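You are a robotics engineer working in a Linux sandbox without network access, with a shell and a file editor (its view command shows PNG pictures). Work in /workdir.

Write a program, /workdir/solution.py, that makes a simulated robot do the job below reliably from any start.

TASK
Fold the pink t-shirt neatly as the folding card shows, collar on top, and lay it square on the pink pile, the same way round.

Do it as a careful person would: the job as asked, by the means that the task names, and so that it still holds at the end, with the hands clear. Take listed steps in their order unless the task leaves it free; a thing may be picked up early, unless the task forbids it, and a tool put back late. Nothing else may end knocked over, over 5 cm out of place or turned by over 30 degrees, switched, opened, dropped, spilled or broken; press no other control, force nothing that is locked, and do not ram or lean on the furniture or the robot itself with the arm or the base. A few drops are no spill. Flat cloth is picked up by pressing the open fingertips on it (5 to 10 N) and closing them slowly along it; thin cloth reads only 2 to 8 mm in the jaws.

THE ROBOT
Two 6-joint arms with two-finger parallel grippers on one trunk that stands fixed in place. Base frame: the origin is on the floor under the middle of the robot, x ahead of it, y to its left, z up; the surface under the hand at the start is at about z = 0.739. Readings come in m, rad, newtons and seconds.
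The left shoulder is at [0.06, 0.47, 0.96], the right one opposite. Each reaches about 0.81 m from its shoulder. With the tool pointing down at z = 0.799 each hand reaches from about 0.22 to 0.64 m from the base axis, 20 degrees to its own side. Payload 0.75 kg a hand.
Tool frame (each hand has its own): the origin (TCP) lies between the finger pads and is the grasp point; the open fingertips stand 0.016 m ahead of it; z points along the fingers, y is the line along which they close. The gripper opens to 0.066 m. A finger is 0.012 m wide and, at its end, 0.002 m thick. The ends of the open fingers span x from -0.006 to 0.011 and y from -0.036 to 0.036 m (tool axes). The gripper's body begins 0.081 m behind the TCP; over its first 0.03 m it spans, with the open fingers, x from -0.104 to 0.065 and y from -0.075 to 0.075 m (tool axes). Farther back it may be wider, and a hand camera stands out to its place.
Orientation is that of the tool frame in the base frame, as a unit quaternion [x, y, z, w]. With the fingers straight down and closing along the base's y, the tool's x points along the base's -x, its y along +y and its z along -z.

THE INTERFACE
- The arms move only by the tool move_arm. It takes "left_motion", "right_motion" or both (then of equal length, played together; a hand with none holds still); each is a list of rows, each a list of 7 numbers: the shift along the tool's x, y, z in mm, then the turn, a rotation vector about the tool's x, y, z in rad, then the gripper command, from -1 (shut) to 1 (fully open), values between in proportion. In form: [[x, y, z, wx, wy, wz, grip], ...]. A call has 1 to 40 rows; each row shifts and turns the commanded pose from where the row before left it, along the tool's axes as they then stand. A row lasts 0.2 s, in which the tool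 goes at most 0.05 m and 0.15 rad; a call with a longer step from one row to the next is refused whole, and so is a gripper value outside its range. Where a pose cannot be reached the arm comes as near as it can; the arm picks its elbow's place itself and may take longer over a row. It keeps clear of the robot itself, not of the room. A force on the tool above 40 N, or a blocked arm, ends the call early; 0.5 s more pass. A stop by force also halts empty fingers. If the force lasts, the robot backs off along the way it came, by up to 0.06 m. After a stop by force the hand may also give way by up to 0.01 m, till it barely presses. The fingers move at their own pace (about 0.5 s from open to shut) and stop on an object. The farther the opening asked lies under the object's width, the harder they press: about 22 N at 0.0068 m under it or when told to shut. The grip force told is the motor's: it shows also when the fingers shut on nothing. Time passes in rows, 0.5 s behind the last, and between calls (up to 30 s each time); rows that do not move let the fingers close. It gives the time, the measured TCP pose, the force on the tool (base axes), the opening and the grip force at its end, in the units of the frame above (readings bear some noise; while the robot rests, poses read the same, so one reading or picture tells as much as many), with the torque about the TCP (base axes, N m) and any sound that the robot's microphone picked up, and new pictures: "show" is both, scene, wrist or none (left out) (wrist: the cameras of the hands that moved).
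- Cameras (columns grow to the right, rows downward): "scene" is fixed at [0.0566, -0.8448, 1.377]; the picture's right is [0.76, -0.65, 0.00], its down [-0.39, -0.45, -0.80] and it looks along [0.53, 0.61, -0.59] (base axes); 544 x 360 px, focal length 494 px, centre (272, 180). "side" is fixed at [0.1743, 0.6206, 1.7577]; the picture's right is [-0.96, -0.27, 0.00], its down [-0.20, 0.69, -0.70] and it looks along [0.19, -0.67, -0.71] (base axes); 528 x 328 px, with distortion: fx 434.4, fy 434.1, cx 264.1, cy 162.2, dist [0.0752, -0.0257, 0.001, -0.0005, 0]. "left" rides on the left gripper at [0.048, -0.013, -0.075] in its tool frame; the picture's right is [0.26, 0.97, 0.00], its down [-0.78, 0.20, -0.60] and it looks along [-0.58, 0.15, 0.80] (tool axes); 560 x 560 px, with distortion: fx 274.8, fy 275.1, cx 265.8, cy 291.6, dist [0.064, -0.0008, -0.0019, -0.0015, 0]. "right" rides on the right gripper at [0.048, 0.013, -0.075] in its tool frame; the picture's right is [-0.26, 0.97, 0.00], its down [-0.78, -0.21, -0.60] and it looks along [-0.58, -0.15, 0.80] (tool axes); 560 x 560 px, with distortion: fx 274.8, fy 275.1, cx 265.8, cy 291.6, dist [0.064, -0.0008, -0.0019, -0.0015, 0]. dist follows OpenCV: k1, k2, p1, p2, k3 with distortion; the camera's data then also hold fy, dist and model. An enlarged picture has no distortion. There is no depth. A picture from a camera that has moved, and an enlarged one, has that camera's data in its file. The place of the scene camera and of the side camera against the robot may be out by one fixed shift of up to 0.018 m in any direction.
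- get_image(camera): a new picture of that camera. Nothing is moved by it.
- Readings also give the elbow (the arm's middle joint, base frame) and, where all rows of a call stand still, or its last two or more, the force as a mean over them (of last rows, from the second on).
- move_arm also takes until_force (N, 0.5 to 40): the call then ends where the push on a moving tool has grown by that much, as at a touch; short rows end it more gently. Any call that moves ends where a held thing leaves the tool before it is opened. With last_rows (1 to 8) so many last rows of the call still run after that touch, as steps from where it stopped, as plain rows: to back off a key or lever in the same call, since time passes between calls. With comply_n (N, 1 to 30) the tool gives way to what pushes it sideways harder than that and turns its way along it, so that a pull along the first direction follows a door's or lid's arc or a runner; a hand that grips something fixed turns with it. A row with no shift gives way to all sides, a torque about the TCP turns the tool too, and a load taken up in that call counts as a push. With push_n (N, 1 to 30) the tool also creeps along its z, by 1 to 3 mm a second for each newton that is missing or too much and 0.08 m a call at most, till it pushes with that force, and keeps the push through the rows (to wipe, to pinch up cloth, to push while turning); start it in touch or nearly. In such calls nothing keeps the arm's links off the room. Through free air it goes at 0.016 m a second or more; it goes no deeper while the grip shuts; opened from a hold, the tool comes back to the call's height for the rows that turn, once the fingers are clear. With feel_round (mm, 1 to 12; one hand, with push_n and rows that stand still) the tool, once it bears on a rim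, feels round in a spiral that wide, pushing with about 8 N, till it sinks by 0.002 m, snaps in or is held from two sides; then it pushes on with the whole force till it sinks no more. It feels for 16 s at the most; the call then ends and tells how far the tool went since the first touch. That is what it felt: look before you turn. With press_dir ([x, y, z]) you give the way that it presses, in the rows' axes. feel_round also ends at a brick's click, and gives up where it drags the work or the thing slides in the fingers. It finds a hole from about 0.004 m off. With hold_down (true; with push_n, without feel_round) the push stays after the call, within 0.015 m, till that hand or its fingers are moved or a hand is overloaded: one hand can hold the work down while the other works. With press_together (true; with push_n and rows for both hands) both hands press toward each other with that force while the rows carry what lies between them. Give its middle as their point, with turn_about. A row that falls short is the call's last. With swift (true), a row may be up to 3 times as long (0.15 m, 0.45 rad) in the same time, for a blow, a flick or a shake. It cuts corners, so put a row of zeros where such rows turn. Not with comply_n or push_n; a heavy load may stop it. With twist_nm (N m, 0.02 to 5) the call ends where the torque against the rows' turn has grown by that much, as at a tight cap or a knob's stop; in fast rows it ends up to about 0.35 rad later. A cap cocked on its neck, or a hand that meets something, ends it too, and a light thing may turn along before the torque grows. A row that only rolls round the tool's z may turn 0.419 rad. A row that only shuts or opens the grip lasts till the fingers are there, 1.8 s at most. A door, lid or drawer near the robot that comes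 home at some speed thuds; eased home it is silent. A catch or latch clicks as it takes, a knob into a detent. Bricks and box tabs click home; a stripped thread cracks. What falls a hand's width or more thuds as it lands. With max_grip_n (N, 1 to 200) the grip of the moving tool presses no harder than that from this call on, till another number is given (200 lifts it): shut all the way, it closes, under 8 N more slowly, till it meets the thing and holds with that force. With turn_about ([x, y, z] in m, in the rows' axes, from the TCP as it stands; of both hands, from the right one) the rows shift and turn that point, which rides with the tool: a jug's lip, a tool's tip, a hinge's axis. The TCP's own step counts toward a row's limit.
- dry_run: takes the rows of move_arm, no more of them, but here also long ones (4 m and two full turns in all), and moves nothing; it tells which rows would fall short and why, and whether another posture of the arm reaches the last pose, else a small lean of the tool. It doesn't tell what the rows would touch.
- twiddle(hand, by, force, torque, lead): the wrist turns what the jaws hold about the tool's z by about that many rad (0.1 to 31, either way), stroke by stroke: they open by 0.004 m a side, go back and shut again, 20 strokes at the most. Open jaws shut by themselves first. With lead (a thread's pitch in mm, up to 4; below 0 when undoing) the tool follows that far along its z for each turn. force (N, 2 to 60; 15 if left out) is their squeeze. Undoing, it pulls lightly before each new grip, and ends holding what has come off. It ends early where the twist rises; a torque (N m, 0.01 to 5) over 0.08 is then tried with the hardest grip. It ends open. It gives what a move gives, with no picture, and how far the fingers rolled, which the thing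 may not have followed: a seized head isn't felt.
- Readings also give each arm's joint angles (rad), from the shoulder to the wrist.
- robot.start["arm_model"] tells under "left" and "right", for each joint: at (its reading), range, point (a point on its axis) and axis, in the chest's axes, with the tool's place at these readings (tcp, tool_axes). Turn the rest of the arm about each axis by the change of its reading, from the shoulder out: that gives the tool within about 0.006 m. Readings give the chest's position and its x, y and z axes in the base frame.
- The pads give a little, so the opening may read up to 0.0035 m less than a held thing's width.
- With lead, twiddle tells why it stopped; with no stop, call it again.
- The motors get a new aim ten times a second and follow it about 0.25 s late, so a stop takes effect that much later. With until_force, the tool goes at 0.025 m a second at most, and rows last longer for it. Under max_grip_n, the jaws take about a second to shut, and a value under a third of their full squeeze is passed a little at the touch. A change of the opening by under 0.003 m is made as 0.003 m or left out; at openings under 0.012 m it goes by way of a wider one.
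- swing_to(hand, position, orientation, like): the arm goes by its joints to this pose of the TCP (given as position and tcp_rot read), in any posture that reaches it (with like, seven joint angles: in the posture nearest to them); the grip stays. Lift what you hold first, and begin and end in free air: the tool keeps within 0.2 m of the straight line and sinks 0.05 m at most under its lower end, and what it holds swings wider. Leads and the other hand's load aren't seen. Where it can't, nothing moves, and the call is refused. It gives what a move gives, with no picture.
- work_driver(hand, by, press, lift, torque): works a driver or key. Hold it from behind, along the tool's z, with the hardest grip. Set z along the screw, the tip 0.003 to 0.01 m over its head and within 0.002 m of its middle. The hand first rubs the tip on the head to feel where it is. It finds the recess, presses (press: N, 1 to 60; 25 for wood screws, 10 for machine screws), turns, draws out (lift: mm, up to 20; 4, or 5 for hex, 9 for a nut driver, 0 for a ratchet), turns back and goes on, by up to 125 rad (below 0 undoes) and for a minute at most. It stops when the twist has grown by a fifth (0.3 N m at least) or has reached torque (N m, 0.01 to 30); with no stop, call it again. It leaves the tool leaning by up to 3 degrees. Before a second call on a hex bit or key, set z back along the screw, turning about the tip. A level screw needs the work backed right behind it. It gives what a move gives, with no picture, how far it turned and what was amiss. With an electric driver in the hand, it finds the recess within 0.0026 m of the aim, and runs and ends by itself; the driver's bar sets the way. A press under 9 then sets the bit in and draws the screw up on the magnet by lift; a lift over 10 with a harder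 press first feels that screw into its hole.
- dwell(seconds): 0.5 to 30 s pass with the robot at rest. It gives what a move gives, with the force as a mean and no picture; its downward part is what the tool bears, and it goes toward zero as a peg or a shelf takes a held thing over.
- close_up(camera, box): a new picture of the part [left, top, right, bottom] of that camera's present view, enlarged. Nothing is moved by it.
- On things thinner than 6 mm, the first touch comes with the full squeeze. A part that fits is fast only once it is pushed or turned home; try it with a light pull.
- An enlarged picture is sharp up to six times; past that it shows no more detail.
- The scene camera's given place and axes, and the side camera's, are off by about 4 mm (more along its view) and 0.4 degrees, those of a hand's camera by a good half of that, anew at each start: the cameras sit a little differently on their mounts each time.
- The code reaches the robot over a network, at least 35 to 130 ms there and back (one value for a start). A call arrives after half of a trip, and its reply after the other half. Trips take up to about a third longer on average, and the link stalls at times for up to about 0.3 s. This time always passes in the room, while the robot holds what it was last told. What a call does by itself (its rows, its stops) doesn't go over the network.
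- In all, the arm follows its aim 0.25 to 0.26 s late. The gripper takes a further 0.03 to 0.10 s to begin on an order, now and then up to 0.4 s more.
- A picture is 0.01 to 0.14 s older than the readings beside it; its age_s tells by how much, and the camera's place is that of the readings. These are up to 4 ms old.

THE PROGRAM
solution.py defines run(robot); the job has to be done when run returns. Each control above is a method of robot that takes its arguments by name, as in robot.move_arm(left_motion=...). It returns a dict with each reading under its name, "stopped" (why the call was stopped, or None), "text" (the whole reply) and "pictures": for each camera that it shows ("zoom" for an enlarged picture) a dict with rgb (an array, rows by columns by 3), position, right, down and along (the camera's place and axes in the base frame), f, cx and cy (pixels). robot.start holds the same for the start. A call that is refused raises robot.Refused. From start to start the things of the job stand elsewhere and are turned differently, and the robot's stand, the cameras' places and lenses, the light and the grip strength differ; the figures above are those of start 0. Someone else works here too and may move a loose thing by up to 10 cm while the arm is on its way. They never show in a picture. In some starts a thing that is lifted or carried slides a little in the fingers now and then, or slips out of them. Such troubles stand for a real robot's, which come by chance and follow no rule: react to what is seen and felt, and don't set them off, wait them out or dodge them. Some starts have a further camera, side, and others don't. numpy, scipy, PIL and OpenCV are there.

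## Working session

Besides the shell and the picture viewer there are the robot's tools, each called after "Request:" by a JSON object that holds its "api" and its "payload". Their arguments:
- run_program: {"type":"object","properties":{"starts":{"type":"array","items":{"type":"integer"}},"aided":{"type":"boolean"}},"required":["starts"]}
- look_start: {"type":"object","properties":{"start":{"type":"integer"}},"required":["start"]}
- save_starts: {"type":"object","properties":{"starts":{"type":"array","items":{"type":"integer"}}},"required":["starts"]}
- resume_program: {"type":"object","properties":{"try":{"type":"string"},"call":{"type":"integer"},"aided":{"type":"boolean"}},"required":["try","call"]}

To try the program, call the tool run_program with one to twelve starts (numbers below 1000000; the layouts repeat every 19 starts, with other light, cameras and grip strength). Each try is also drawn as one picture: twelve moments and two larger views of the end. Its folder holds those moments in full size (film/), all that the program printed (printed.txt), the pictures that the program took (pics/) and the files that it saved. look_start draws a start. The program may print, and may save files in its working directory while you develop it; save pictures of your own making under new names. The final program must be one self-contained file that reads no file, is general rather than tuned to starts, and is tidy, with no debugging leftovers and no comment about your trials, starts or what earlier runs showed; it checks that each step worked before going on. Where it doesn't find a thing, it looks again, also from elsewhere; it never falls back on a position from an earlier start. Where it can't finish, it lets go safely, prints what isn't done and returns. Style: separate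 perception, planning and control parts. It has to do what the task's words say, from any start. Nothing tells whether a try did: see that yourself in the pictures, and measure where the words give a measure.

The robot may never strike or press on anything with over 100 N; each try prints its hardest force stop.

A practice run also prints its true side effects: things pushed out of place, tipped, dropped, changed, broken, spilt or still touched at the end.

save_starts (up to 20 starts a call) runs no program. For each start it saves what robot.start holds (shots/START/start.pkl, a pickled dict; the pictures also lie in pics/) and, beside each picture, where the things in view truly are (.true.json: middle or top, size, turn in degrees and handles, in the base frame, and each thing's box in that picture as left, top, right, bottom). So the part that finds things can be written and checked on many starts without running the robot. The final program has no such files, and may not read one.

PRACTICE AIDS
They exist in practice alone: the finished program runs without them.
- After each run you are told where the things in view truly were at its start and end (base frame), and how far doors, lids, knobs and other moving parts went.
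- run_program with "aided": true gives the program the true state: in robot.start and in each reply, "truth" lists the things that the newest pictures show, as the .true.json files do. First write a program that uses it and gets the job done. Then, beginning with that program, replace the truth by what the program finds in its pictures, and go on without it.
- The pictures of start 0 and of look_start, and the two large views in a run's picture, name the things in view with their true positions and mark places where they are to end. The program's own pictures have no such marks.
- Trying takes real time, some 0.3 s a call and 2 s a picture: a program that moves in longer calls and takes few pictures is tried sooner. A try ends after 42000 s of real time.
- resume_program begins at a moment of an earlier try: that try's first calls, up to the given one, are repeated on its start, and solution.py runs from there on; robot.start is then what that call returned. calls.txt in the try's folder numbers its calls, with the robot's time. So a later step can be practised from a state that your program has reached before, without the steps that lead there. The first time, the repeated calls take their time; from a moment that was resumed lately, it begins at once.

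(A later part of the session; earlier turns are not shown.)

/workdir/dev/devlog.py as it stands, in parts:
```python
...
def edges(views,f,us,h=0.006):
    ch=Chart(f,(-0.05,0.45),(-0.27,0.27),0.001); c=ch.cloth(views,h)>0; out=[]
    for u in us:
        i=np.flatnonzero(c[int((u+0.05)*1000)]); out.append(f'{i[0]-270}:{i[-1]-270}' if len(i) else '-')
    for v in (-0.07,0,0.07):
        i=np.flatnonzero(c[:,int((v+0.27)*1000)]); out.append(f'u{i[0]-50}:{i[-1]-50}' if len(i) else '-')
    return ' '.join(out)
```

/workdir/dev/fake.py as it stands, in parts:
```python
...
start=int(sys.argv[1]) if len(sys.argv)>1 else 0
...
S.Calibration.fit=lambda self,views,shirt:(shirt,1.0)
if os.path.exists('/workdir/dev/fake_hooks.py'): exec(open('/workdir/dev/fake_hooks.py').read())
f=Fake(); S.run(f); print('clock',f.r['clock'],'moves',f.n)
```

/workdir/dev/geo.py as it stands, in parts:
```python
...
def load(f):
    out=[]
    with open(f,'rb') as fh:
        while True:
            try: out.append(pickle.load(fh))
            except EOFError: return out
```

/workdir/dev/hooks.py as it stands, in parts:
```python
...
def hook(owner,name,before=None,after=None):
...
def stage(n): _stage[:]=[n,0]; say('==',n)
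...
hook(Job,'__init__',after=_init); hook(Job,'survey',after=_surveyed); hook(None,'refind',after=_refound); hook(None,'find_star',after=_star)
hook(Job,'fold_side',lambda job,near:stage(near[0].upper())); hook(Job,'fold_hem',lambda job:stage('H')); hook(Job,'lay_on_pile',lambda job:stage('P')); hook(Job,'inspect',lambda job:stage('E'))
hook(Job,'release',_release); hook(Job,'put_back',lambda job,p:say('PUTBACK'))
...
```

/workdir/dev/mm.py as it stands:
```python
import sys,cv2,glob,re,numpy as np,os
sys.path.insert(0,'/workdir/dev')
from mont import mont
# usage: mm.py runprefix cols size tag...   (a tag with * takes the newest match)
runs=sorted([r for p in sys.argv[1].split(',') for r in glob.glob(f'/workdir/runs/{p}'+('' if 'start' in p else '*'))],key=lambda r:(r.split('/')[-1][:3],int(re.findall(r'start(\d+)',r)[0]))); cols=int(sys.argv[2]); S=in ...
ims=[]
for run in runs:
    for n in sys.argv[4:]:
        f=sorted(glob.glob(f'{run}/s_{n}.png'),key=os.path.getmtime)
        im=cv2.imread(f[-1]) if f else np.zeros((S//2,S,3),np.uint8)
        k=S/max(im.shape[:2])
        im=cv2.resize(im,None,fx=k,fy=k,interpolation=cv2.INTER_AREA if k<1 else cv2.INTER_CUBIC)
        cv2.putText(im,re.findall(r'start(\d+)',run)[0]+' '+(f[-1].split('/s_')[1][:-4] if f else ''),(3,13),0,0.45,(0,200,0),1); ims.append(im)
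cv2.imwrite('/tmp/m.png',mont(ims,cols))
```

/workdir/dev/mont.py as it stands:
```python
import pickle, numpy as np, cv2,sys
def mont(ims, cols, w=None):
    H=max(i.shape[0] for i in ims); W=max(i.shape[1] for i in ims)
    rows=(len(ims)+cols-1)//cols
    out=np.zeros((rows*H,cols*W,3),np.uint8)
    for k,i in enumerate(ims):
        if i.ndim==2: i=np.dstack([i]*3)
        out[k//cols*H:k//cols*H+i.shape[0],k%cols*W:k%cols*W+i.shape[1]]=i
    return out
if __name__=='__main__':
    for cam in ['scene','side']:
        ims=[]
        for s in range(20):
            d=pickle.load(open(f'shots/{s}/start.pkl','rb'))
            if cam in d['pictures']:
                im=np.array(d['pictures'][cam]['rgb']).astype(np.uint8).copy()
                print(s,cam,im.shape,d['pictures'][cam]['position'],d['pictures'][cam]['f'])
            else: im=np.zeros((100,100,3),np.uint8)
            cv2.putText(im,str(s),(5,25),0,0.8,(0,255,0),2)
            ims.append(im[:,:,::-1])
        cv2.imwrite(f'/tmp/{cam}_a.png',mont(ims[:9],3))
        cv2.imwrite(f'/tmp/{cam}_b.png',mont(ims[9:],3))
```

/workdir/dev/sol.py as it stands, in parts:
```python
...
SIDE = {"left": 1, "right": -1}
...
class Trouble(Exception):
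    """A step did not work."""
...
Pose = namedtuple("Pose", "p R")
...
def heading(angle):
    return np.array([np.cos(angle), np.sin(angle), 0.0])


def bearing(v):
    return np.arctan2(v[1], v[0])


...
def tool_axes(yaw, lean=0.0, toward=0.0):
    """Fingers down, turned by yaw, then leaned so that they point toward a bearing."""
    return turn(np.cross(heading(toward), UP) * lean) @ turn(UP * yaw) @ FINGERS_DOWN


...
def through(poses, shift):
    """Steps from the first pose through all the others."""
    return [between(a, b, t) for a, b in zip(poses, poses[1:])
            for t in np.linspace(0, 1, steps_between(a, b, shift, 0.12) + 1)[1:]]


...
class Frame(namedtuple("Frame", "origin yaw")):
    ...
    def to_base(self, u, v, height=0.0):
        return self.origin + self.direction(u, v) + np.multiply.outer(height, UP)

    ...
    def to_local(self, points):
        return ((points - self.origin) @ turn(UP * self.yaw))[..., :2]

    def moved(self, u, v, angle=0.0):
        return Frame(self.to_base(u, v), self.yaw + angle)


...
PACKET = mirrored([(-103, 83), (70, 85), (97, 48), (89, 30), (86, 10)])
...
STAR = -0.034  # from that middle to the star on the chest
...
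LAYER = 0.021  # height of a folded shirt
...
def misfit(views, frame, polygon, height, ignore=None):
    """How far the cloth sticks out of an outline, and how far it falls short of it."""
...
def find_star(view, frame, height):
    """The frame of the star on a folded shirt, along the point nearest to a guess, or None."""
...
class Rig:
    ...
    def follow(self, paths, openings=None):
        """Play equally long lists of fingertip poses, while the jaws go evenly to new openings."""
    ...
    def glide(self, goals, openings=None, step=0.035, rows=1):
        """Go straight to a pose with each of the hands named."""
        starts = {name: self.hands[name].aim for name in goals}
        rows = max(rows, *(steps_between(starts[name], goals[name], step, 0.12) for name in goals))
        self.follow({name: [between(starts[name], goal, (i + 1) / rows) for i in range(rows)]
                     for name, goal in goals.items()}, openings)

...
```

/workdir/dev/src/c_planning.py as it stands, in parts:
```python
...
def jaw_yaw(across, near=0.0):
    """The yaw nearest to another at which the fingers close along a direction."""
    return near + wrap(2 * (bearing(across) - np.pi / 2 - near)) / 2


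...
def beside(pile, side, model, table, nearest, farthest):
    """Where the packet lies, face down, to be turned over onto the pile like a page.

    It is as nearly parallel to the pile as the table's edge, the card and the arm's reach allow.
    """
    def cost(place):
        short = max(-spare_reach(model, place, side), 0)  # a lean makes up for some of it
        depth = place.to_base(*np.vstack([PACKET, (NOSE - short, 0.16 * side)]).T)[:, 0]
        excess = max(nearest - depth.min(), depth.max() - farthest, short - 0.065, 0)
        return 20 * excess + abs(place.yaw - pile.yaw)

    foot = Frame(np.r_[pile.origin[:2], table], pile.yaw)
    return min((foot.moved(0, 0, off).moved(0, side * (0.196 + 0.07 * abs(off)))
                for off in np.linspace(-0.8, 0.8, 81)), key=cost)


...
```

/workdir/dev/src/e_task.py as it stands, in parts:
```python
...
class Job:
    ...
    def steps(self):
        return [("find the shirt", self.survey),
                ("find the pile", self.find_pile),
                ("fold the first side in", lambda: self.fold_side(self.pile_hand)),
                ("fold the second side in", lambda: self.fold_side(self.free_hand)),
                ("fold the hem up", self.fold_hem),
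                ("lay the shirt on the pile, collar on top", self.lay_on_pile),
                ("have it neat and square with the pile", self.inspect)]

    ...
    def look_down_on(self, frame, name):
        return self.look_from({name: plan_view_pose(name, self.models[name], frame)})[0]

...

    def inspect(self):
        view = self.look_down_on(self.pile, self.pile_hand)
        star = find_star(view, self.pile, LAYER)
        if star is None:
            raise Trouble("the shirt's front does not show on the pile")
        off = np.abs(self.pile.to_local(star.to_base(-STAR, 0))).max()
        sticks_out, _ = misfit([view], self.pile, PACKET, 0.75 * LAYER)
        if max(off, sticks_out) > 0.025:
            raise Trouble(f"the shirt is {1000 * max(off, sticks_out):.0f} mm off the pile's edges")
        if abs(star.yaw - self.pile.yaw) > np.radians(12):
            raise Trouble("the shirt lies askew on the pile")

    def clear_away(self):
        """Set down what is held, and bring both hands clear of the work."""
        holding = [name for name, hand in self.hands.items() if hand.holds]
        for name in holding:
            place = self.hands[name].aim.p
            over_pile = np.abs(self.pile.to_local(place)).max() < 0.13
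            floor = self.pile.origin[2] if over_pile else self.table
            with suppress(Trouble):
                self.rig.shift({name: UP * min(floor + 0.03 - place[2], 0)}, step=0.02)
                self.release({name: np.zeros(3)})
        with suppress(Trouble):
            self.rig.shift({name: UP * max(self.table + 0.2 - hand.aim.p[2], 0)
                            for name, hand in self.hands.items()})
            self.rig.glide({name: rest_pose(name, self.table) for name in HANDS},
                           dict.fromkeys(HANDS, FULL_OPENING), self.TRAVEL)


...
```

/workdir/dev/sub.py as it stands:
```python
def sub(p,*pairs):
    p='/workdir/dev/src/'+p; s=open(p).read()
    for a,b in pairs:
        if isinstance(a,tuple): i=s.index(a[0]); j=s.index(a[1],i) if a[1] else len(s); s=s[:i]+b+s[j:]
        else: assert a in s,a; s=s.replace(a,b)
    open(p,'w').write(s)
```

View /tmp/m.png

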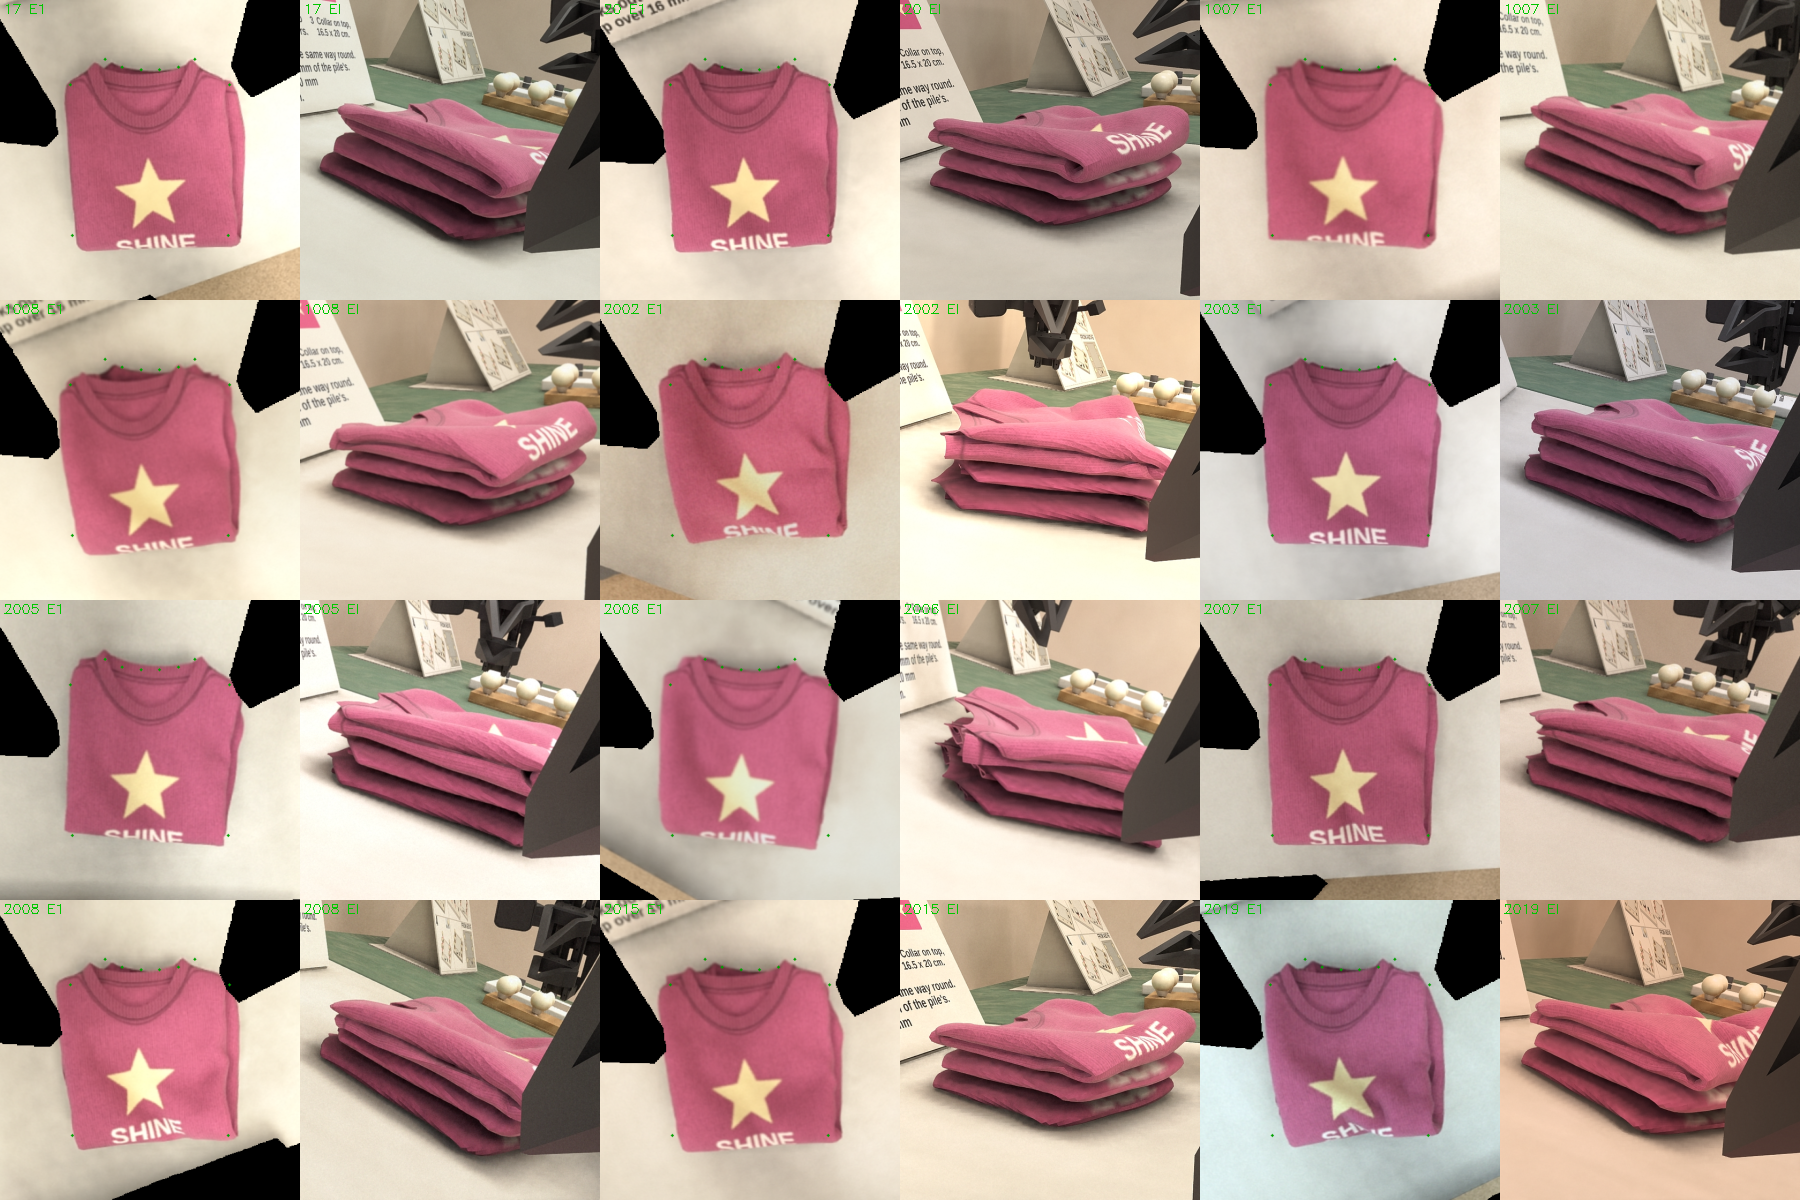

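```bash
cd /workdir && cp -r dev/src dev/src_v27 && cat > /tmp/ed.py <<'EOF'
import sys; sys.path.insert(0,'/workdir/dev')
from sub import sub
sub('e_task.py',
('''                ("have it neat and square with the pile", self.inspect)]''','''                ("smooth it", self.smooth),
                ("have it neat and square with the pile", self.inspect)]'''),
(('    def inspect(self):','    def clear_away'),'''    def look_at_front(self):
        """Update the frame of the shirt on the pile; returns how far it sticks out of the pile's edges."""
        view = self.look_down_on(self.pile, self.pile_hand)
        star = find_star(view, self.pile, LAYER)
        if star is None:
            raise Trouble("the shirt's front does not show on the pile")
        self.shirt = star.moved(-STAR, 0)
        return misfit([view], self.pile, PACKET, 0.75 * LAYER)[0]

    def smooth(self):
        """Stroke the upper half outward by as much as it has fallen short of the pile's far edge."""
        name = self.pile_hand
        self.look_at_front()
        short = -SIDE[name] * self.pile.to_local(self.shirt.to_base(0.04, 0))[1]
        if short > 0.005:
            path = smoothing_stroke(self.models[name], self.shirt, SIDE[name], min(short + 0.002, 0.02))
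            self.rig.glide({name: path[0]}, {name: 0.064}, self.TRAVEL)
            self.rig.follow({name: through(path, 0.015)})

    def inspect(self):
        off = max(self.look_at_front(), *np.abs(self.pile.to_local(self.shirt.origin)))
        if off > 0.025:
            raise Trouble(f"the shirt is {1000 * off:.0f} mm off the pile's edges")
        if abs(self.shirt.yaw - self.pile.yaw) > np.radians(12):
            raise Trouble("the shirt lies askew on the pile")

'''))
s=open('/workdir/dev/src/c_planning.py').read().rstrip('\n')
s+='''


def smoothing_stroke(model, shirt, side, length):
    """Fingertip poses that touch a folded shirt lightly, short of its thick shoulders, and draw it aside."""
    axes = tool_axes(jaw_yaw(heading(shirt.yaw), bearing(shirt.origin - model.shoulder)))
    return [Pose(shirt.to_base(-0.015, side * (0.048 + way), height), axes)
            for way, height in [(0, 0.075), (0, 0.012), (0, 0.012), (length, 0.012), (length, 0.012),
                                (length, 0.07)]]


'''
s=s.replace("foot.moved(0, 0, off).moved(0, side","foot.moved(0, 0, off).moved(0.003, side")
open('/workdir/dev/src/c_planning.py','w').write(s)
h=open('/workdir/dev/hooks.py').read()
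h=h.replace("hook(Job,'inspect',lambda job:stage('E'))","hook(Job,'smooth',lambda job:stage('E'))")
open('/workdir/dev/hooks.py','w').write(h)
EOF
python3 /tmp/ed.py && dev/build.sh dev/hooks.py && sed -n 1,80p dev/fake.py; python3 - <<'EOF'
import pickle
s=pickle.load(open('/workdir/shots/0/start.pkl','rb')) if __import__('os').path.exists('/workdir/shots/0/start.pkl') else None
print(s['arm_model']['right']['range'])
EOF
```

```text
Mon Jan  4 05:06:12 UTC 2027
"""Kinematic stand-in to shake out Python errors before a real try."""
import sys,os,pickle,numpy as np,importlib.util
from scipy.spatial.transform import Rotation as Ro
start=int(sys.argv[1]) if len(sys.argv)>1 else 0
os.makedirs(f'/tmp/fake_start{start}',exist_ok=True); os.chdir(f'/tmp/fake_start{start}')
spec=importlib.util.spec_from_file_location('S','/workdir/solution.py'); S=importlib.util.module_from_spec(spec); spec.loader.exec_module(S)
class Fake:
    class Refused(Exception): pass
    def __init__(s):
        s.start=pickle.load(open(f'/workdir/shots/{start%19}/start.pkl','rb')); s.r=dict(s.start,stopped=None,text='',pictures={})
        s.m={h:S.ArmModel(s.start,h) for h in S.HANDS}; s.q={h:np.array(s.start[h+'_joint angles'])[s.m[h].used] for h in S.HANDS}
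        s.c={h:S.Pose(np.array(s.start[h+'_position']),Ro.from_quat(s.start[h+'_tcp_rot']).as_matrix()) for h in S.HANDS}; s.n=0
    def move_arm(s,**kw):
        s.n+=1
        for h in S.HANDS:
            rows=kw.get(h+'_motion')
            if not rows: continue
            for i,r in enumerate(rows):
                assert np.linalg.norm(r[:3])<=50 and np.linalg.norm(r[3:6])<=.15
                c=s.c[h]; s.c[h]=c=S.Pose(c.p+c.R@r[:3]/1000,c.R@S.turn(r[3:6]))
                q=s.m[h].solve(S.shifted(c,c.R@S.TIP),s.q[h]); miss=np.linalg.norm(s.m[h].forward(q)[0].p-c.p)
                if miss>.002 or np.abs(q-s.q[h]).max()>0.5 or (np.abs(q[:,None]-s.m[h].limits)<0.004).any(): print('call',s.n,h,'row',i,'miss',round(miss,4),q.round(2))
                s.q[h]=q
            z=(c.p+c.R@S.TIP)[2]
            s.r.update({h+'_position':c.p,h+'_tcp_rot':Ro.from_matrix(c.R).as_quat(),h+'_joint angles':np.insert(q,2,0),h+'_opening':max(0.006,(r[6]+1)*.033),h+'_contact_force':[0,0,max(0,(0.742-z)*1700)]})
            n=len(rows)
        s.r['clock']=round(s.r['clock']+0.6+0.2*n,1)
        return dict(s.r)
    def get_image(s,camera,**k): return {'pictures':{camera:s.start['pictures'][camera]},'stopped':None,'text':''}
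    close_up=get_image
    def dry_run(s,**k): return {'stopped':None,'text':'','pictures':{}}
    def dwell(s,**k): return dict(s.r)
S.fit_outline=lambda views,frame,*a,**k:(frame,1.0)
S.Calibration.fit=lambda self,views,shirt:(shirt,1.0)
if os.path.exists('/workdir/dev/fake_hooks.py'): exec(open('/workdir/dev/fake_hooks.py').read())
f=Fake(); S.run(f); print('clock',f.r['clock'],'moves',f.n)
[[-3.05433, 3.05433], [-1.81514, 1.22173], [0.0, 0.0], [0.03491, 3.10669], [-3.05433, 3.05433], [-1.8326, 2.19911], [-3.05433, 3.05433]]
```

```bash
cd /workdir && cat runs/029_*/printed.txt | head -30; grep -v "^\[.*clos\|get_" runs/029_*/dev.txt | tail -20
```

```text
J=R('027',130,137); rel(J); stroke(J,'K2',-0.02,-0.04,-0.058,0.012,0.064,1.57); finish(J)
K0 hand [  6. -76.  14.] F 4 pile [-1.  4.] top 69 [[-66, -88, 42], [81, -68, 10], [67, 93, 15], [-106, 64, 13], [-13, -3, 17]]
K1 hand [   6. -131.   91.] F -4 pile [-1.  4.] top 52 [[-79, -93, 27], [82, -71, 10], [80, 85, 8], [-107, 64, 12], [-14, -6, 15]]
K2a hand [-22. -40.  10.] F 3 pile [-1.  4.] top 47 [[-79, -92, 26], [82, -70, 10], [80, 85, 8], [-107, 64, 12], [-15, -6, 13]]
K2b hand [-24. -55.  10.] F -1 pile [-1.  4.] top 38 [[-83, -97, 12], [82, -71, 11], [80, 84, 8], [-107, 63, 14], [-16, -9, 13]]
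K2c hand [-20. -57.  68.] F -3 pile [-1.  4.] top 40 [[-83, -97, 13], [83, -72, 9], [80, 84, 8], [-107, 63, 13], [-16, -9, 13]]
[22] clos 0s t=None scene
E1 star [-12.  -2.] 9.3 [17. 14.]
E1 true [[-85, -99], [82, -79], [84, 78], [-104, 62]] ([[87, 45], [76, -41], [8, 32], [-1, -62], [78, 3]], 40)
[23] clos 0s t=None scene
[24] clos 0s t=None left

[1] move 50s t=197.7 | l [329  19 879] e[-0.9 -0.5 -1.2] F[-4  4  2] o63.8 
release (487,-215,-24.3) ([[87, -149], [69, -229], [9, -161], [-5, -251], [78, -184]], 109)
[6] move 15s t=199.4 | r [ 372 -479  804] e[ 1.2  6.4 -1.4] F[ 0  2 -3] o29.6 
[7] move 11s t=201.0 | r [ 352 -516  875] e[-0.9  5.7 -3.1] F[ 4 -2 -4] o29.6 
[10] move 2s t=205.2 | r [ 368 -422  856] e[-1.8  1.  -2.6] F[-5  0  0] o63.6 
[11] move 6s t=206.6 | r [ 368 -422  794] e[-1.9  0.6 -2.2] F[ 1 -1  3] o63.6 
[14] move 11s t=207.7 | r [ 359 -435  794] e[-2.3  4.5 -2.3] F[ 6  3 -1] o63.6 
[17] move 9s t=208.8 | r [ 362 -438  852] e[ 0.5  1.4 -3.8] F[-1  1 -3] o63.6 
== E
[20] move 4s t=211.9 | r [ 436 -412 1015] e[-0.5 -0.3 -4.4] F[-8  1 -2] o63.6 
E1 star [-12.  -2.] 9.3 [17. 14.]
E1 true [[-85, -99], [82, -79], [84, 78], [-104, 62]] ([[87, 45], [76, -41], [8, 32], [-1, -62], [78, 3]], 40)
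```

```bash
cd /workdir && sed -i 's/min(short + 0.002, 0.02)/min(short + 0.004, 0.02)/' dev/src/e_task.py && dev/build.sh dev/hooks.py && cat dev/fake_hooks.py; timeout 500 python3 dev/fake.py 0 | grep -v "^call [67] " | tail
```

```text
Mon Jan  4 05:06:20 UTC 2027
import json,glob
T={}
for f in glob.glob(f'/workdir/shots/{start%19}/**/*.true.json',recursive=True):
    d=json.load(open(f)); d=d if isinstance(d,list) else d.get('things',d)
    for t in sorted(d,key=lambda t:t['centre'][2]): T[t['name']]=t
t=T['folded pink t-shirt']; P=S.Frame(np.r_[t['centre'][:2],0.782],np.radians(t['yaw']+90))
S.spot_piles=lambda *a:[P]; S.read_pile=lambda *a:P; S.misfit=lambda *a:(0.0,0.0); S.find_star=lambda v,f,h:f.moved(S.STAR,0)
S.room_behind=lambda v,p,t:pickle.load(open("/workdir/dev/cards.pkl","rb"))[start%19]["folding card"]["centre"][0]-0.11
S.top=lambda *a,**k:None; S.edges=lambda *a,**k:''
_m=Fake.move_arm
def move(s,**kw):
    r=_m(s,**kw)
    for h in S.HANDS:
        c=s.c[h]; t=c.p+c.R@S.TIP; yaw=abs(S.bearing(-c.R[:,0]))
        if h+'_motion' in kw and t[2]<0.82 and t[0]-0.11*c.R[0,2]<(0.243 if yaw<0.8 else 0.255): print('call',s.n,h,'STAND',t.round(3),c.R[0,2].round(2))
        H=S._J[0].hands[h]
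        if h+'_motion' in kw and np.linalg.norm(H.aim.p-t)>0.012: print('call',s.n,h,'OFF',H.aim.p.round(3),t.round(3))
    return r
Fake.move_arm=move
Done: the shirt is folded and lies square on the pile.
clock 165.2 moves 82
```

```bash
cd /workdir && sed -i 's/f.moved(S.STAR,0)/f.moved(S.STAR,0.01)/' dev/fake_hooks.py && for s in 0 1 11 15; do timeout 500 python3 dev/fake.py $s | grep -v "^call [67] " | tail -5; done; tail -12 /tmp/fake_start15/dev.txt
```

```text
Done: the shirt is folded and lies square on the pile.
clock 173.4 moves 84
Done: the shirt is folded and lies square on the pile.
clock 195.4 moves 91
Done: the shirt is folded and lies square on the pile.
clock 183.6 moves 90
Done: the shirt is folded and lies square on the pile.
clock 193.6 moves 95
== E
[131] move 0s t=176.8 | r [ 440 -569 1016] e[ 1.7 -0.6 -1.5] F[0 0 0] o66.0 
[132] get_ 0s t=None right
[133] move 0s t=179.8 | r [ 374 -572  858] e[-2.1  0.7  0.8] F[0 0 0] o64.0 
[134] move 0s t=182.8 | r [ 372 -586  857] e[ 3.9 -1.4  5.1] F[0 0 0] o64.0 
[135] move 0s t=186.4 | l [330 -53 869] e[ 0.5 -2.5 -1.5] F[0 0 0] o66.0 
[136] get_ 0s t=None left
[137] clos 0s t=None left
[138] move 0s t=189.4 | r [ 440 -569 1016] e[ 1.8 -0.6 -1.3] F[0 0 0] o66.0 
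[139] get_ 0s t=None right
[140] move 0s t=190.4 | l [330 -52 949] e[ 0.2 -2.3  8.6] F[0 0 0] o66.0 | r [ 440 -569 1016] e[ 1.8 -0.6 -1.3] F[0 0 0] o66.0 
[141] move 0s t=193.6 | l [ 331  200 1016] e[ 1.4 -0.4  6.1] F[0 0 0] o66.0 | r [ 332 -198 1009] e[ 2.2  2.1 -0.8] F[0 0 0] o66.0 
```

Request:
{"api": "run_program", "payload": {"starts": [2019,2002,2008,1008,3002,3004,3006,3007,3010,3013,3018,3020], "aided": true}}

```text
start 2019: the program ran to its end; ended at 249 s after 183 calls; force stops 1, the hardest at 45 N; side effects: none; picture: runs/034_start2019/film.png
truly, at the start (base frame, m): pink t-shirt middle [0.413, 0.034, 0.744], its own corners (two of the hem, then the upper outer ends) [[0.199, -0.103, 0.744], [0.219, 0.197, 0.744], [0.529, 0.257, 0.745], [0.499, -0.203, 0.745]], the middle of its top edge [0.593, 0.022, 0.744], 100% lying open; folded pink t-shirt middle [0.406, -0.392, 0.772], turned -115.0 degrees; folded pink t-shirt middle [0.408, -0.391, 0.752], turned -118.0 degrees
truly, at the end (base frame, m): pink t-shirt middle [0.394, -0.4, 0.794], its own corners (two of the hem, then the upper outer ends) [[0.513, -0.405, 0.799], [0.453, -0.487, 0.792], [0.443, -0.374, 0.797], [0.373, -0.448, 0.797]], the middle of its top edge [0.482, -0.438, 0.79], 28% lying open; folded pink t-shirt middle [0.406, -0.392, 0.772], turned -115.0 degrees; folded pink t-shirt middle [0.408, -0.391, 0.752], turned -118.0 degrees
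Done: the shirt is folded and lies square on the pile.

start 2002: the program ran to its end; ended at 229 s after 156 calls; force stops 0; side effects: none; picture: runs/034_start2002/film.png
truly, at the start (base frame, m): pink t-shirt middle [0.496, 0.0, 0.74], its own corners (two of the hem, then the upper outer ends) [[0.319, -0.183, 0.739], [0.269, 0.114, 0.74], [0.557, 0.244, 0.741], [0.634, -0.21, 0.741]], the middle of its top edge [0.673, 0.03, 0.739], 100% lying open; folded pink t-shirt middle [0.452, -0.401, 0.768], turned -68.0 degrees; folded pink t-shirt middle [0.454, -0.391, 0.748], turned -71.0 degrees
truly, at the end (base frame, m): pink t-shirt middle [0.446, -0.409, 0.79], its own corners (two of the hem, then the upper outer ends) [[0.513, -0.334, 0.791], [0.541, -0.416, 0.78], [0.451, -0.356, 0.788], [0.476, -0.424, 0.788]], the middle of its top edge [0.536, -0.368, 0.786], 29% lying open; folded pink t-shirt middle [0.453, -0.404, 0.768], turned -68.0 degrees; folded pink t-shirt middle [0.455, -0.393, 0.748], turned -71.0 degrees
Done: the shirt is folded and lies square on the pile.

start 2008: the program ran to its end; ended at 222 s after 152 calls; force stops 0; side effects: none; picture: runs/034_start2008/film.png
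truly, at the start (base frame, m): pink t-shirt middle [0.405, -0.122, 0.737], its own corners (two of the hem, then the upper outer ends) [[0.182, -0.243, 0.737], [0.223, 0.055, 0.737], [0.537, 0.092, 0.738], [0.474, -0.364, 0.738]], the middle of its top edge [0.584, -0.147, 0.736], 100% lying open; folded pink t-shirt middle [0.34, -0.482, 0.765], turned -109.0 degrees; folded pink t-shirt middle [0.344, -0.479, 0.745], turned -112.0 degrees; folding card middle [0.684, -0.601, 0.867], turned -91.0 degrees
truly, at the end (base frame, m): pink t-shirt middle [0.335, -0.475, 0.788], its own corners (two of the hem, then the upper outer ends) [[0.443, -0.465, 0.785], [0.404, -0.539, 0.782], [0.376, -0.433, 0.789], [0.346, -0.516, 0.787]], the middle of its top edge [0.422, -0.512, 0.781], 28% lying open; folded pink t-shirt middle [0.34, -0.482, 0.765], turned -109.0 degrees; folded pink t-shirt middle [0.344, -0.479, 0.745], turned -112.0 degrees
Done: the shirt is folded and lies square on the pile.

start 1008: the program ran to its end; ended at 229 s after 150 calls; force stops 0; side effects: none; picture: runs/034_start1008/film.png
truly, at the start (base frame, m): pink t-shirt middle [0.425, 0.074, 0.739], its own corners (two of the hem, then the upper outer ends) [[0.234, -0.094, 0.738], [0.208, 0.206, 0.739], [0.506, 0.312, 0.739], [0.546, -0.147, 0.739]], the middle of its top edge [0.605, 0.09, 0.738], 100% lying open; folded pink t-shirt middle [0.5, -0.379, 0.767], turned -109.0 degrees; folded pink t-shirt middle [0.502, -0.377, 0.746], turned -112.0 degrees
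truly, at the end (base frame, m): pink t-shirt middle [0.483, -0.377, 0.789], its own corners (two of the hem, then the upper outer ends) [[0.596, -0.364, 0.788], [0.558, -0.446, 0.782], [0.521, -0.342, 0.792], [0.485, -0.425, 0.79]], the middle of its top edge [0.572, -0.407, 0.784], 28% lying open; folded pink t-shirt middle [0.5, -0.379, 0.767], turned -109.0 degrees; folded pink t-shirt middle [0.502, -0.377, 0.746], turned -112.0 degrees
Done: the shirt is folded and lies square on the pile.

start 3002: the program ran to its end; ended at 218 s after 164 calls; force stops 0; side effects: none; picture: runs/034_start3002/film.png
truly, at the start (base frame, m): pink t-shirt middle [0.481, 0.065, 0.746], its own corners (two of the hem, then the upper outer ends) [[0.246, -0.031, 0.746], [0.32, 0.261, 0.746], [0.636, 0.263, 0.747], [0.523, -0.183, 0.747]], the middle of its top edge [0.656, 0.02, 0.746], 100% lying open; folded pink t-shirt middle [0.414, -0.42, 0.774], turned -107.0 degrees; folded pink t-shirt middle [0.418, -0.417, 0.754], turned -109.0 degrees
truly, at the end (base frame, m): pink t-shirt middle [0.397, -0.415, 0.797], its own corners (two of the hem, then the upper outer ends) [[0.508, -0.397, 0.795], [0.473, -0.487, 0.801], [0.43, -0.372, 0.801], [0.402, -0.467, 0.801]], the middle of its top edge [0.488, -0.443, 0.795], 28% lying open; folded pink t-shirt middle [0.414, -0.42, 0.774], turned -107.0 degrees; folded pink t-shirt middle [0.418, -0.417, 0.754], turned -109.0 degrees
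Done: the shirt is folded and lies square on the pile.

start 3004: the program ran to its end; ended at 216 s after 159 calls; force stops 0; side effects: none; picture: runs/034_start3004/film.png
truly, at the start (base frame, m): pink t-shirt middle [0.454, -0.11, 0.747], its own corners (two of the hem, then the upper outer ends) [[0.257, -0.27, 0.746], [0.242, 0.03, 0.747], [0.544, 0.125, 0.747], [0.567, -0.335, 0.748]], the middle of its top edge [0.634, -0.101, 0.746], 100% lying open; folded pink t-shirt middle [0.327, -0.517, 0.775], turned -87.0 degrees; folded pink t-shirt middle [0.332, -0.508, 0.754], turned -89.0 degrees
truly, at the end (base frame, m): pink t-shirt middle [0.322, -0.516, 0.799], its own corners (two of the hem, then the upper outer ends) [[0.418, -0.47, 0.796], [0.413, -0.556, 0.795], [0.355, -0.476, 0.795], [0.349, -0.546, 0.803]], the middle of its top edge [0.418, -0.513, 0.795], 28% lying open; folded pink t-shirt middle [0.327, -0.517, 0.775], turned -87.0 degrees; folded pink t-shirt middle [0.332, -0.508, 0.754], turned -89.0 degrees
Done: the shirt is folded and lies square on the pile.

start 3006: the program ran to its end; ended at 217 s after 147 calls; force stops 0; side effects: none; picture: runs/034_start3006/film.png
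truly, at the start (base frame, m): pink t-shirt middle [0.452, -0.059, 0.74], its own corners (two of the hem, then the upper outer ends) [[0.246, -0.208, 0.74], [0.248, 0.093, 0.74], [0.555, 0.17, 0.741], [0.551, -0.29, 0.741]], the middle of its top edge [0.632, -0.06, 0.74], 100% lying open; folded pink t-shirt middle [0.405, -0.519, 0.768], turned -111.0 degrees; folded pink t-shirt middle [0.409, -0.517, 0.748], turned -114.0 degrees; folding card middle [0.712, -0.526, 0.871], turned -89.0 degrees
truly, at the end (base frame, m): pink t-shirt middle [0.397, -0.516, 0.79], its own corners (two of the hem, then the upper outer ends) [[0.51, -0.497, 0.786], [0.467, -0.588, 0.784], [0.44, -0.482, 0.788], [0.422, -0.551, 0.793]], the middle of its top edge [0.488, -0.548, 0.785], 29% lying open; folded pink t-shirt middle [0.405, -0.519, 0.768], turned -111.0 degrees; folded pink t-shirt middle [0.409, -0.517, 0.748], turned -114.0 degrees
Done: the shirt is folded and lies square on the pile.

start 3007: the program ran to its end; ended at 215 s after 149 calls; force stops 0; side effects: none; picture: runs/034_start3007/film.png
truly, at the start (base frame, m): pink t-shirt middle [0.413, 0.034, 0.745], its own corners (two of the hem, then the upper outer ends) [[0.199, -0.103, 0.745], [0.219, 0.197, 0.746], [0.529, 0.257, 0.746], [0.499, -0.203, 0.746]], the middle of its top edge [0.593, 0.022, 0.745], 100% lying open; folded pink t-shirt middle [0.406, -0.392, 0.774], turned -115.0 degrees; folded pink t-shirt middle [0.408, -0.391, 0.753], turned -118.0 degrees
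truly, at the end (base frame, m): pink t-shirt middle [0.394, -0.391, 0.796], its own corners (two of the hem, then the upper outer ends) [[0.502, -0.39, 0.789], [0.445, -0.477, 0.793], [0.44, -0.361, 0.793], [0.392, -0.426, 0.792]], the middle of its top edge [0.484, -0.432, 0.791], 29% lying open; folded pink t-shirt middle [0.406, -0.392, 0.774], turned -115.0 degrees; folded pink t-shirt middle [0.408, -0.391, 0.753], turned -118.0 degrees
Done: the shirt is folded and lies square on the pile.

start 3010: the program ran to its end; ended at 197 s after 140 calls; force stops 0; side effects: none; picture: runs/034_start3010/film.png
truly, at the start (base frame, m): pink t-shirt middle [0.471, 0.095, 0.74], its own corners (two of the hem, then the upper outer ends) [[0.258, -0.044, 0.74], [0.275, 0.257, 0.74], [0.585, 0.319, 0.741], [0.559, -0.141, 0.741]], the middle of its top edge [0.651, 0.084, 0.74], 100% lying open; folded pink t-shirt middle [0.409, -0.335, 0.768], turned -98.0 degrees; folded pink t-shirt middle [0.414, -0.331, 0.748], turned -101.0 degrees
truly, at the end (base frame, m): pink t-shirt middle [0.401, -0.333, 0.791], its own corners (two of the hem, then the upper outer ends) [[0.507, -0.316, 0.785], [0.471, -0.396, 0.78], [0.443, -0.295, 0.789], [0.405, -0.372, 0.79]], the middle of its top edge [0.495, -0.35, 0.785], 27% lying open; folded pink t-shirt middle [0.409, -0.335, 0.768], turned -98.0 degrees; folded pink t-shirt middle [0.414, -0.331, 0.748], turned -101.0 degrees
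Done: the shirt is folded and lies square on the pile.

start 3013: the program ran to its end; ended at 199 s after 138 calls; force stops 0; side effects: none; picture: runs/034_start3013/film.png
truly, at the start (base frame, m): pink t-shirt middle [0.418, 0.121, 0.749], its own corners (two of the hem, then the upper outer ends) [[0.237, -0.058, 0.749], [0.194, 0.24, 0.749], [0.485, 0.363, 0.75], [0.551, -0.093, 0.75]], the middle of its top edge [0.597, 0.146, 0.749], 100% lying open; folded pink t-shirt middle [0.374, -0.339, 0.778], turned -59.0 degrees; folded pink t-shirt middle [0.374, -0.332, 0.757], turned -61.0 degrees
truly, at the end (base frame, m): pink t-shirt middle [0.365, -0.351, 0.799], its own corners (two of the hem, then the upper outer ends) [[0.433, -0.256, 0.797], [0.463, -0.345, 0.8], [0.373, -0.302, 0.801], [0.4, -0.383, 0.802]], the middle of its top edge [0.447, -0.303, 0.796], 29% lying open; folded pink t-shirt middle [0.376, -0.342, 0.778], turned -58.0 degrees; folded pink t-shirt middle [0.376, -0.336, 0.757], turned -61.0 degrees; folding card middle [0.649, -0.39, 0.88], turned -86.0 degrees
Done: the shirt is folded and lies square on the pile.

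start 3018: the program ran to its end; ended at 210 s after 152 calls; force stops 0; side effects: none; picture: runs/034_start3018/film.png
truly, at the start (base frame, m): pink t-shirt middle [0.463, -0.007, 0.739], its own corners (two of the hem, then the upper outer ends) [[0.257, -0.155, 0.738], [0.26, 0.146, 0.739], [0.567, 0.223, 0.739], [0.562, -0.238, 0.739]], the middle of its top edge [0.643, -0.008, 0.738], 100% lying open
truly, at the end (base frame, m): pink t-shirt middle [0.454, -0.524, 0.789], its own corners (two of the hem, then the upper outer ends) [[0.528, -0.452, 0.791], [0.55, -0.526, 0.785], [0.466, -0.472, 0.788], [0.48, -0.561, 0.791]], the middle of its top edge [0.545, -0.484, 0.786], 29% lying open; folded pink t-shirt middle [0.457, -0.522, 0.767], turned -65.0 degrees; folded pink t-shirt middle [0.458, -0.511, 0.746], turned -67.0 degrees
Done: the shirt is folded and lies square on the pile.

start 3020: the program ran to its end; ended at 206 s after 148 calls; force stops 0; side effects: none; picture: runs/034_start3020/film.png
truly, at the start (base frame, m): pink t-shirt middle [0.42, -0.037, 0.738], its own corners (two of the hem, then the upper outer ends) [[0.243, -0.22, 0.737], [0.193, 0.077, 0.738], [0.481, 0.207, 0.738], [0.558, -0.247, 0.738]], the middle of its top edge [0.597, -0.007, 0.737], 100% lying open; folded pink t-shirt middle [0.416, -0.388, 0.766], turned -61.0 degrees; folded pink t-shirt middle [0.417, -0.379, 0.745], turned -63.0 degrees
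truly, at the end (base frame, m): pink t-shirt middle [0.411, -0.395, 0.789], its own corners (two of the hem, then the upper outer ends) [[0.481, -0.307, 0.787], [0.508, -0.388, 0.787], [0.413, -0.343, 0.786], [0.438, -0.425, 0.796]], the middle of its top edge [0.494, -0.344, 0.784], 28% lying open; folded pink t-shirt middle [0.416, -0.388, 0.766], turned -61.0 degrees; folded pink t-shirt middle [0.417, -0.379, 0.745], turned -63.0 degrees
Done: the shirt is folded and lies square on the pile.
```

```bash
cd /workdir && for f in $(ls -v runs/034_*/dev.txt); do echo $f; grep -E '^E[0-9] ' $f | sed 's/(\[\[.*\]\],/top/' | paste - - ; done; grep -n -B6 -A14 "STOP" runs/034_start2019/dev.txt | cut -c1-260; python3 dev/mm.py 034 6 300 E1 E2 El
```

```text
runs/034_start1008/dev.txt
E1 star [-11.   4.] 3.5 [11. 12.]	E1 true [[-97, -84], [67, -84], [80, 85], [-95, 83]] top 38)
E2 star [-11.   2.] 3.4 [11. 12.]	E2 true [[-98, -85], [66, -85], [80, 85], [-95, 82]] top 37)
runs/034_start2002/dev.txt
E1 star [2. 4.] 3.9 [12. 26.]	E1 true [[-92, 81], [-89, -82], [81, -82], [82, 90]] top 44)
E2 star [ 2. -2.] 3.8 [13. 26.]	E2 true [[-93, 81], [-87, -87], [81, -82], [82, 88]] top 36)
runs/034_start2008/dev.txt
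E1 star [2. 6.] -0.6 [12. 26.]	E1 true [[-93, -73], [71, -82], [87, 91], [-86, 87]] top 35)
E2 star [1. 3.] -0.7 [11. 24.]	E2 true [[-94, -75], [71, -83], [87, 90], [-86, 87]] top 35)
runs/034_start2019/dev.txt
E1 star [0. 0.] 0.3 [19. 22.]	E1 true [[-96, -82], [73, -107], [94, 69], [-86, 78]] top 36)
E2 star [-0.  1.] 0.2 [17. 22.]	E2 true [[-96, -82], [73, -107], [94, 69], [-86, 78]] top 36)
runs/034_start3002/dev.txt
E1 star [-10.   5.] 3.6 [11. 14.]	E1 true [[-97, -81], [72, -81], [77, 90], [-100, 78]] top 40)
E2 star [-11.   1.] 1.3 [11. 12.]	E2 true [[-98, -82], [74, -83], [77, 90], [-100, 77]] top 37)
runs/034_start3004/dev.txt
E1 star [2. 5.] -0.6 [13. 26.]	E1 true [[-87, 85], [-90, -77], [79, -86], [91, 84]] top 39)
E2 star [2. 6.] -0.8 [14. 26.]	E2 true [[-87, 85], [-90, -77], [79, -86], [91, 84]] top 39)
runs/034_start3006/dev.txt
E1 star [-1.  7.] 3.7 [14. 24.]	E1 true [[-92, -79], [80, -78], [85, 87], [-96, 77]] top 39)
E2 star [-2.  0.] 2.7 [11. 22.]	E2 true [[-94, -83], [79, -82], [85, 87], [-96, 77]] top 35)
runs/034_start3007/dev.txt
E1 star [-1.  5.] 1.9 [15. 22.]	E1 true [[-94, -80], [68, -93], [81, 82], [-97, 80]] top 39)
E2 star [-2.  4.] 1.4 [16. 22.]	E2 true [[-94, -82], [69, -95], [81, 82], [-97, 80]] top 34)
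runs/034_start3010/dev.txt
E1 star [-0.  8.] -2.7 [14. 20.]	E1 true [[-99, -69], [61, -92], [94, 75], [-83, 91]] top 37)
E2 star [-1.  8.] -2.9 [13. 20.]	E2 true [[-100, -71], [60, -92], [95, 73], [-83, 91]] top 37)
runs/034_start3013/dev.txt
E1 star [-8.  8.] -0.4 [13. 12.]	E1 true [[-91, 89], [-101, -79], [70, -92], [90, 81]] top 35)
E2 star [-8.  1.] -0.1 [17. 14.]	E2 true [[-91, 88], [-102, -81], [70, -93], [90, 80]] top 31)
runs/034_start3018/dev.txt
E1 star [ 7. -1.] -2.2 [16. 30.]	E1 true [[-84, 88], [-92, -74], [78, -87], [98, 73]] top 37)
E2 star [ 8. -0.] -2.3 [16. 30.]	E2 true [[-84, 88], [-92, -74], [78, -87], [98, 73]] top 37)
runs/034_start3020/dev.txt
E1 star [-1.  0.] 2.7 [11. 22.]	E1 true [[-86, 75], [-89, -87], [79, -85], [89, 80]] top 37)
E2 star [-0.  1.] 2.6 [11. 22.]	E2 true [[-86, 75], [-89, -87], [79, -85], [89, 80]] top 37)
119-[102] get_ 1s t=None left
120-[103] get_ 1s t=None right
121-[104] move 1s t=135.1 | l [294  62 766] e[ 0.5  1.5 -2.3] F[ 0 -1  1] o31.3 | r [299 -72 769] e[-1.9  0.9  1.4] F[1 2 3] o31.1 
122-[105] move 14s t=136.2 | l [295  62 748] e[0.7 1.3 4.3] F[-5  9 18] o32.1 | r [299 -72 745] e[-2.1  0.6  1.4] F[-1  0  2] o31.1 
123-[106] move 13s t=137.0 | r [299 -71 744] e[-2.1  1.2  2. ] F[0 1 2] o31.1 
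124-[107] move 13s t=137.8 | r [299 -71 743] e[-1.9  1.3  4.5] F[-1 -3  8] o31.3 
125:[108] move 24s t=138.9 | l [292  61 748] e[-13.7   4.2   6.1] F[ 1 -2  1] o16.6 | r [302 -68 743] e[-10.7  -0.4   6.4] F[ 4  6 -1] o19.9  STOP stopped in row 3 (left hand): the force on the tool passed its limit at 45 N (the readings are from after the sto
126-TROUBLE take the arm was stopped (stopped in row 3 (left hand): the force on the tool passed its limit at 45 N (the readings are from after the stop); the commanded pose is now the measured one)
127-PUTBACK
128-[109] move 26s t=140.2 | l [290  61 753] e[-1.6  2.8 -3. ] F[ 0  0 -4] o3.6 | r [294 -74 754] e[-3.1 -4.8 -2.4] F[ 5  5 -5] o4.2 
129-[110] clos 2s t=None scene
130-release (288,-6,2.3) ([[-5, -44], [-1, 34], [293, -34], [266, 64], [369, 11]], 27)
131-[111] move 26s t=141.8 | l [283  65 756] e[-1.7  4.9 -3.4] F[ 4 -5 -3] o22.1 | r [287 -78 756] e[-2.4 -5.2 -3.4] F[ 4  6 -4] o21.6 
132-[112] move 20s t=143.3 | l [261  70 817] e[-1.   2.8 -2.1] F[ 0  0 -4] o22.1 | r [265 -85 815] e[-2.6 -3.8 -4.3] F[ 0 -1 -4] o21.6 
133-[113] move 3s t=148.9 | l [ 459  161 1008] e[-1.  -0.7 -3.3] F[-6  4 -3] o64.0 | r [ 456 -159 1009] e[-4.3 -0.4 -3.1] F[-6 -4 -3] o65.5 
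134-[114] get_ 1s t=None left
135-[115] get_ 1s t=None right
136-Hx1 n 115 (288,-6,2.3) (273,-11,3.8) 0.63 [0. 6.] ([[7, -40], [10, 34], [307, -38], [284, 61], [384, 5]], 22) -85:84 -81:85 -77:85 -70:86 -67:85 u5:318 u8:380 u2:382
137-slide (273,-11,3.8) (290,0,0.0)
138-[116] move 2s t=153.0 | l [332  -4 800] e[-1.4  2.8 -2. ] F[-5  9  1] o0.0 | r [571   4 790] e[ -6.2  -5.1 -11.3] F[-3 -2  1] o0.0 
139-[117] move 11s t=154.4 | l [330  -4 746] e[-2.7  2.8 -0.1] F[0 2 6] o0.0 | r [575   8 747] e[-2.1 -1.7  0.7] F[2 2 6] o0.0 
```

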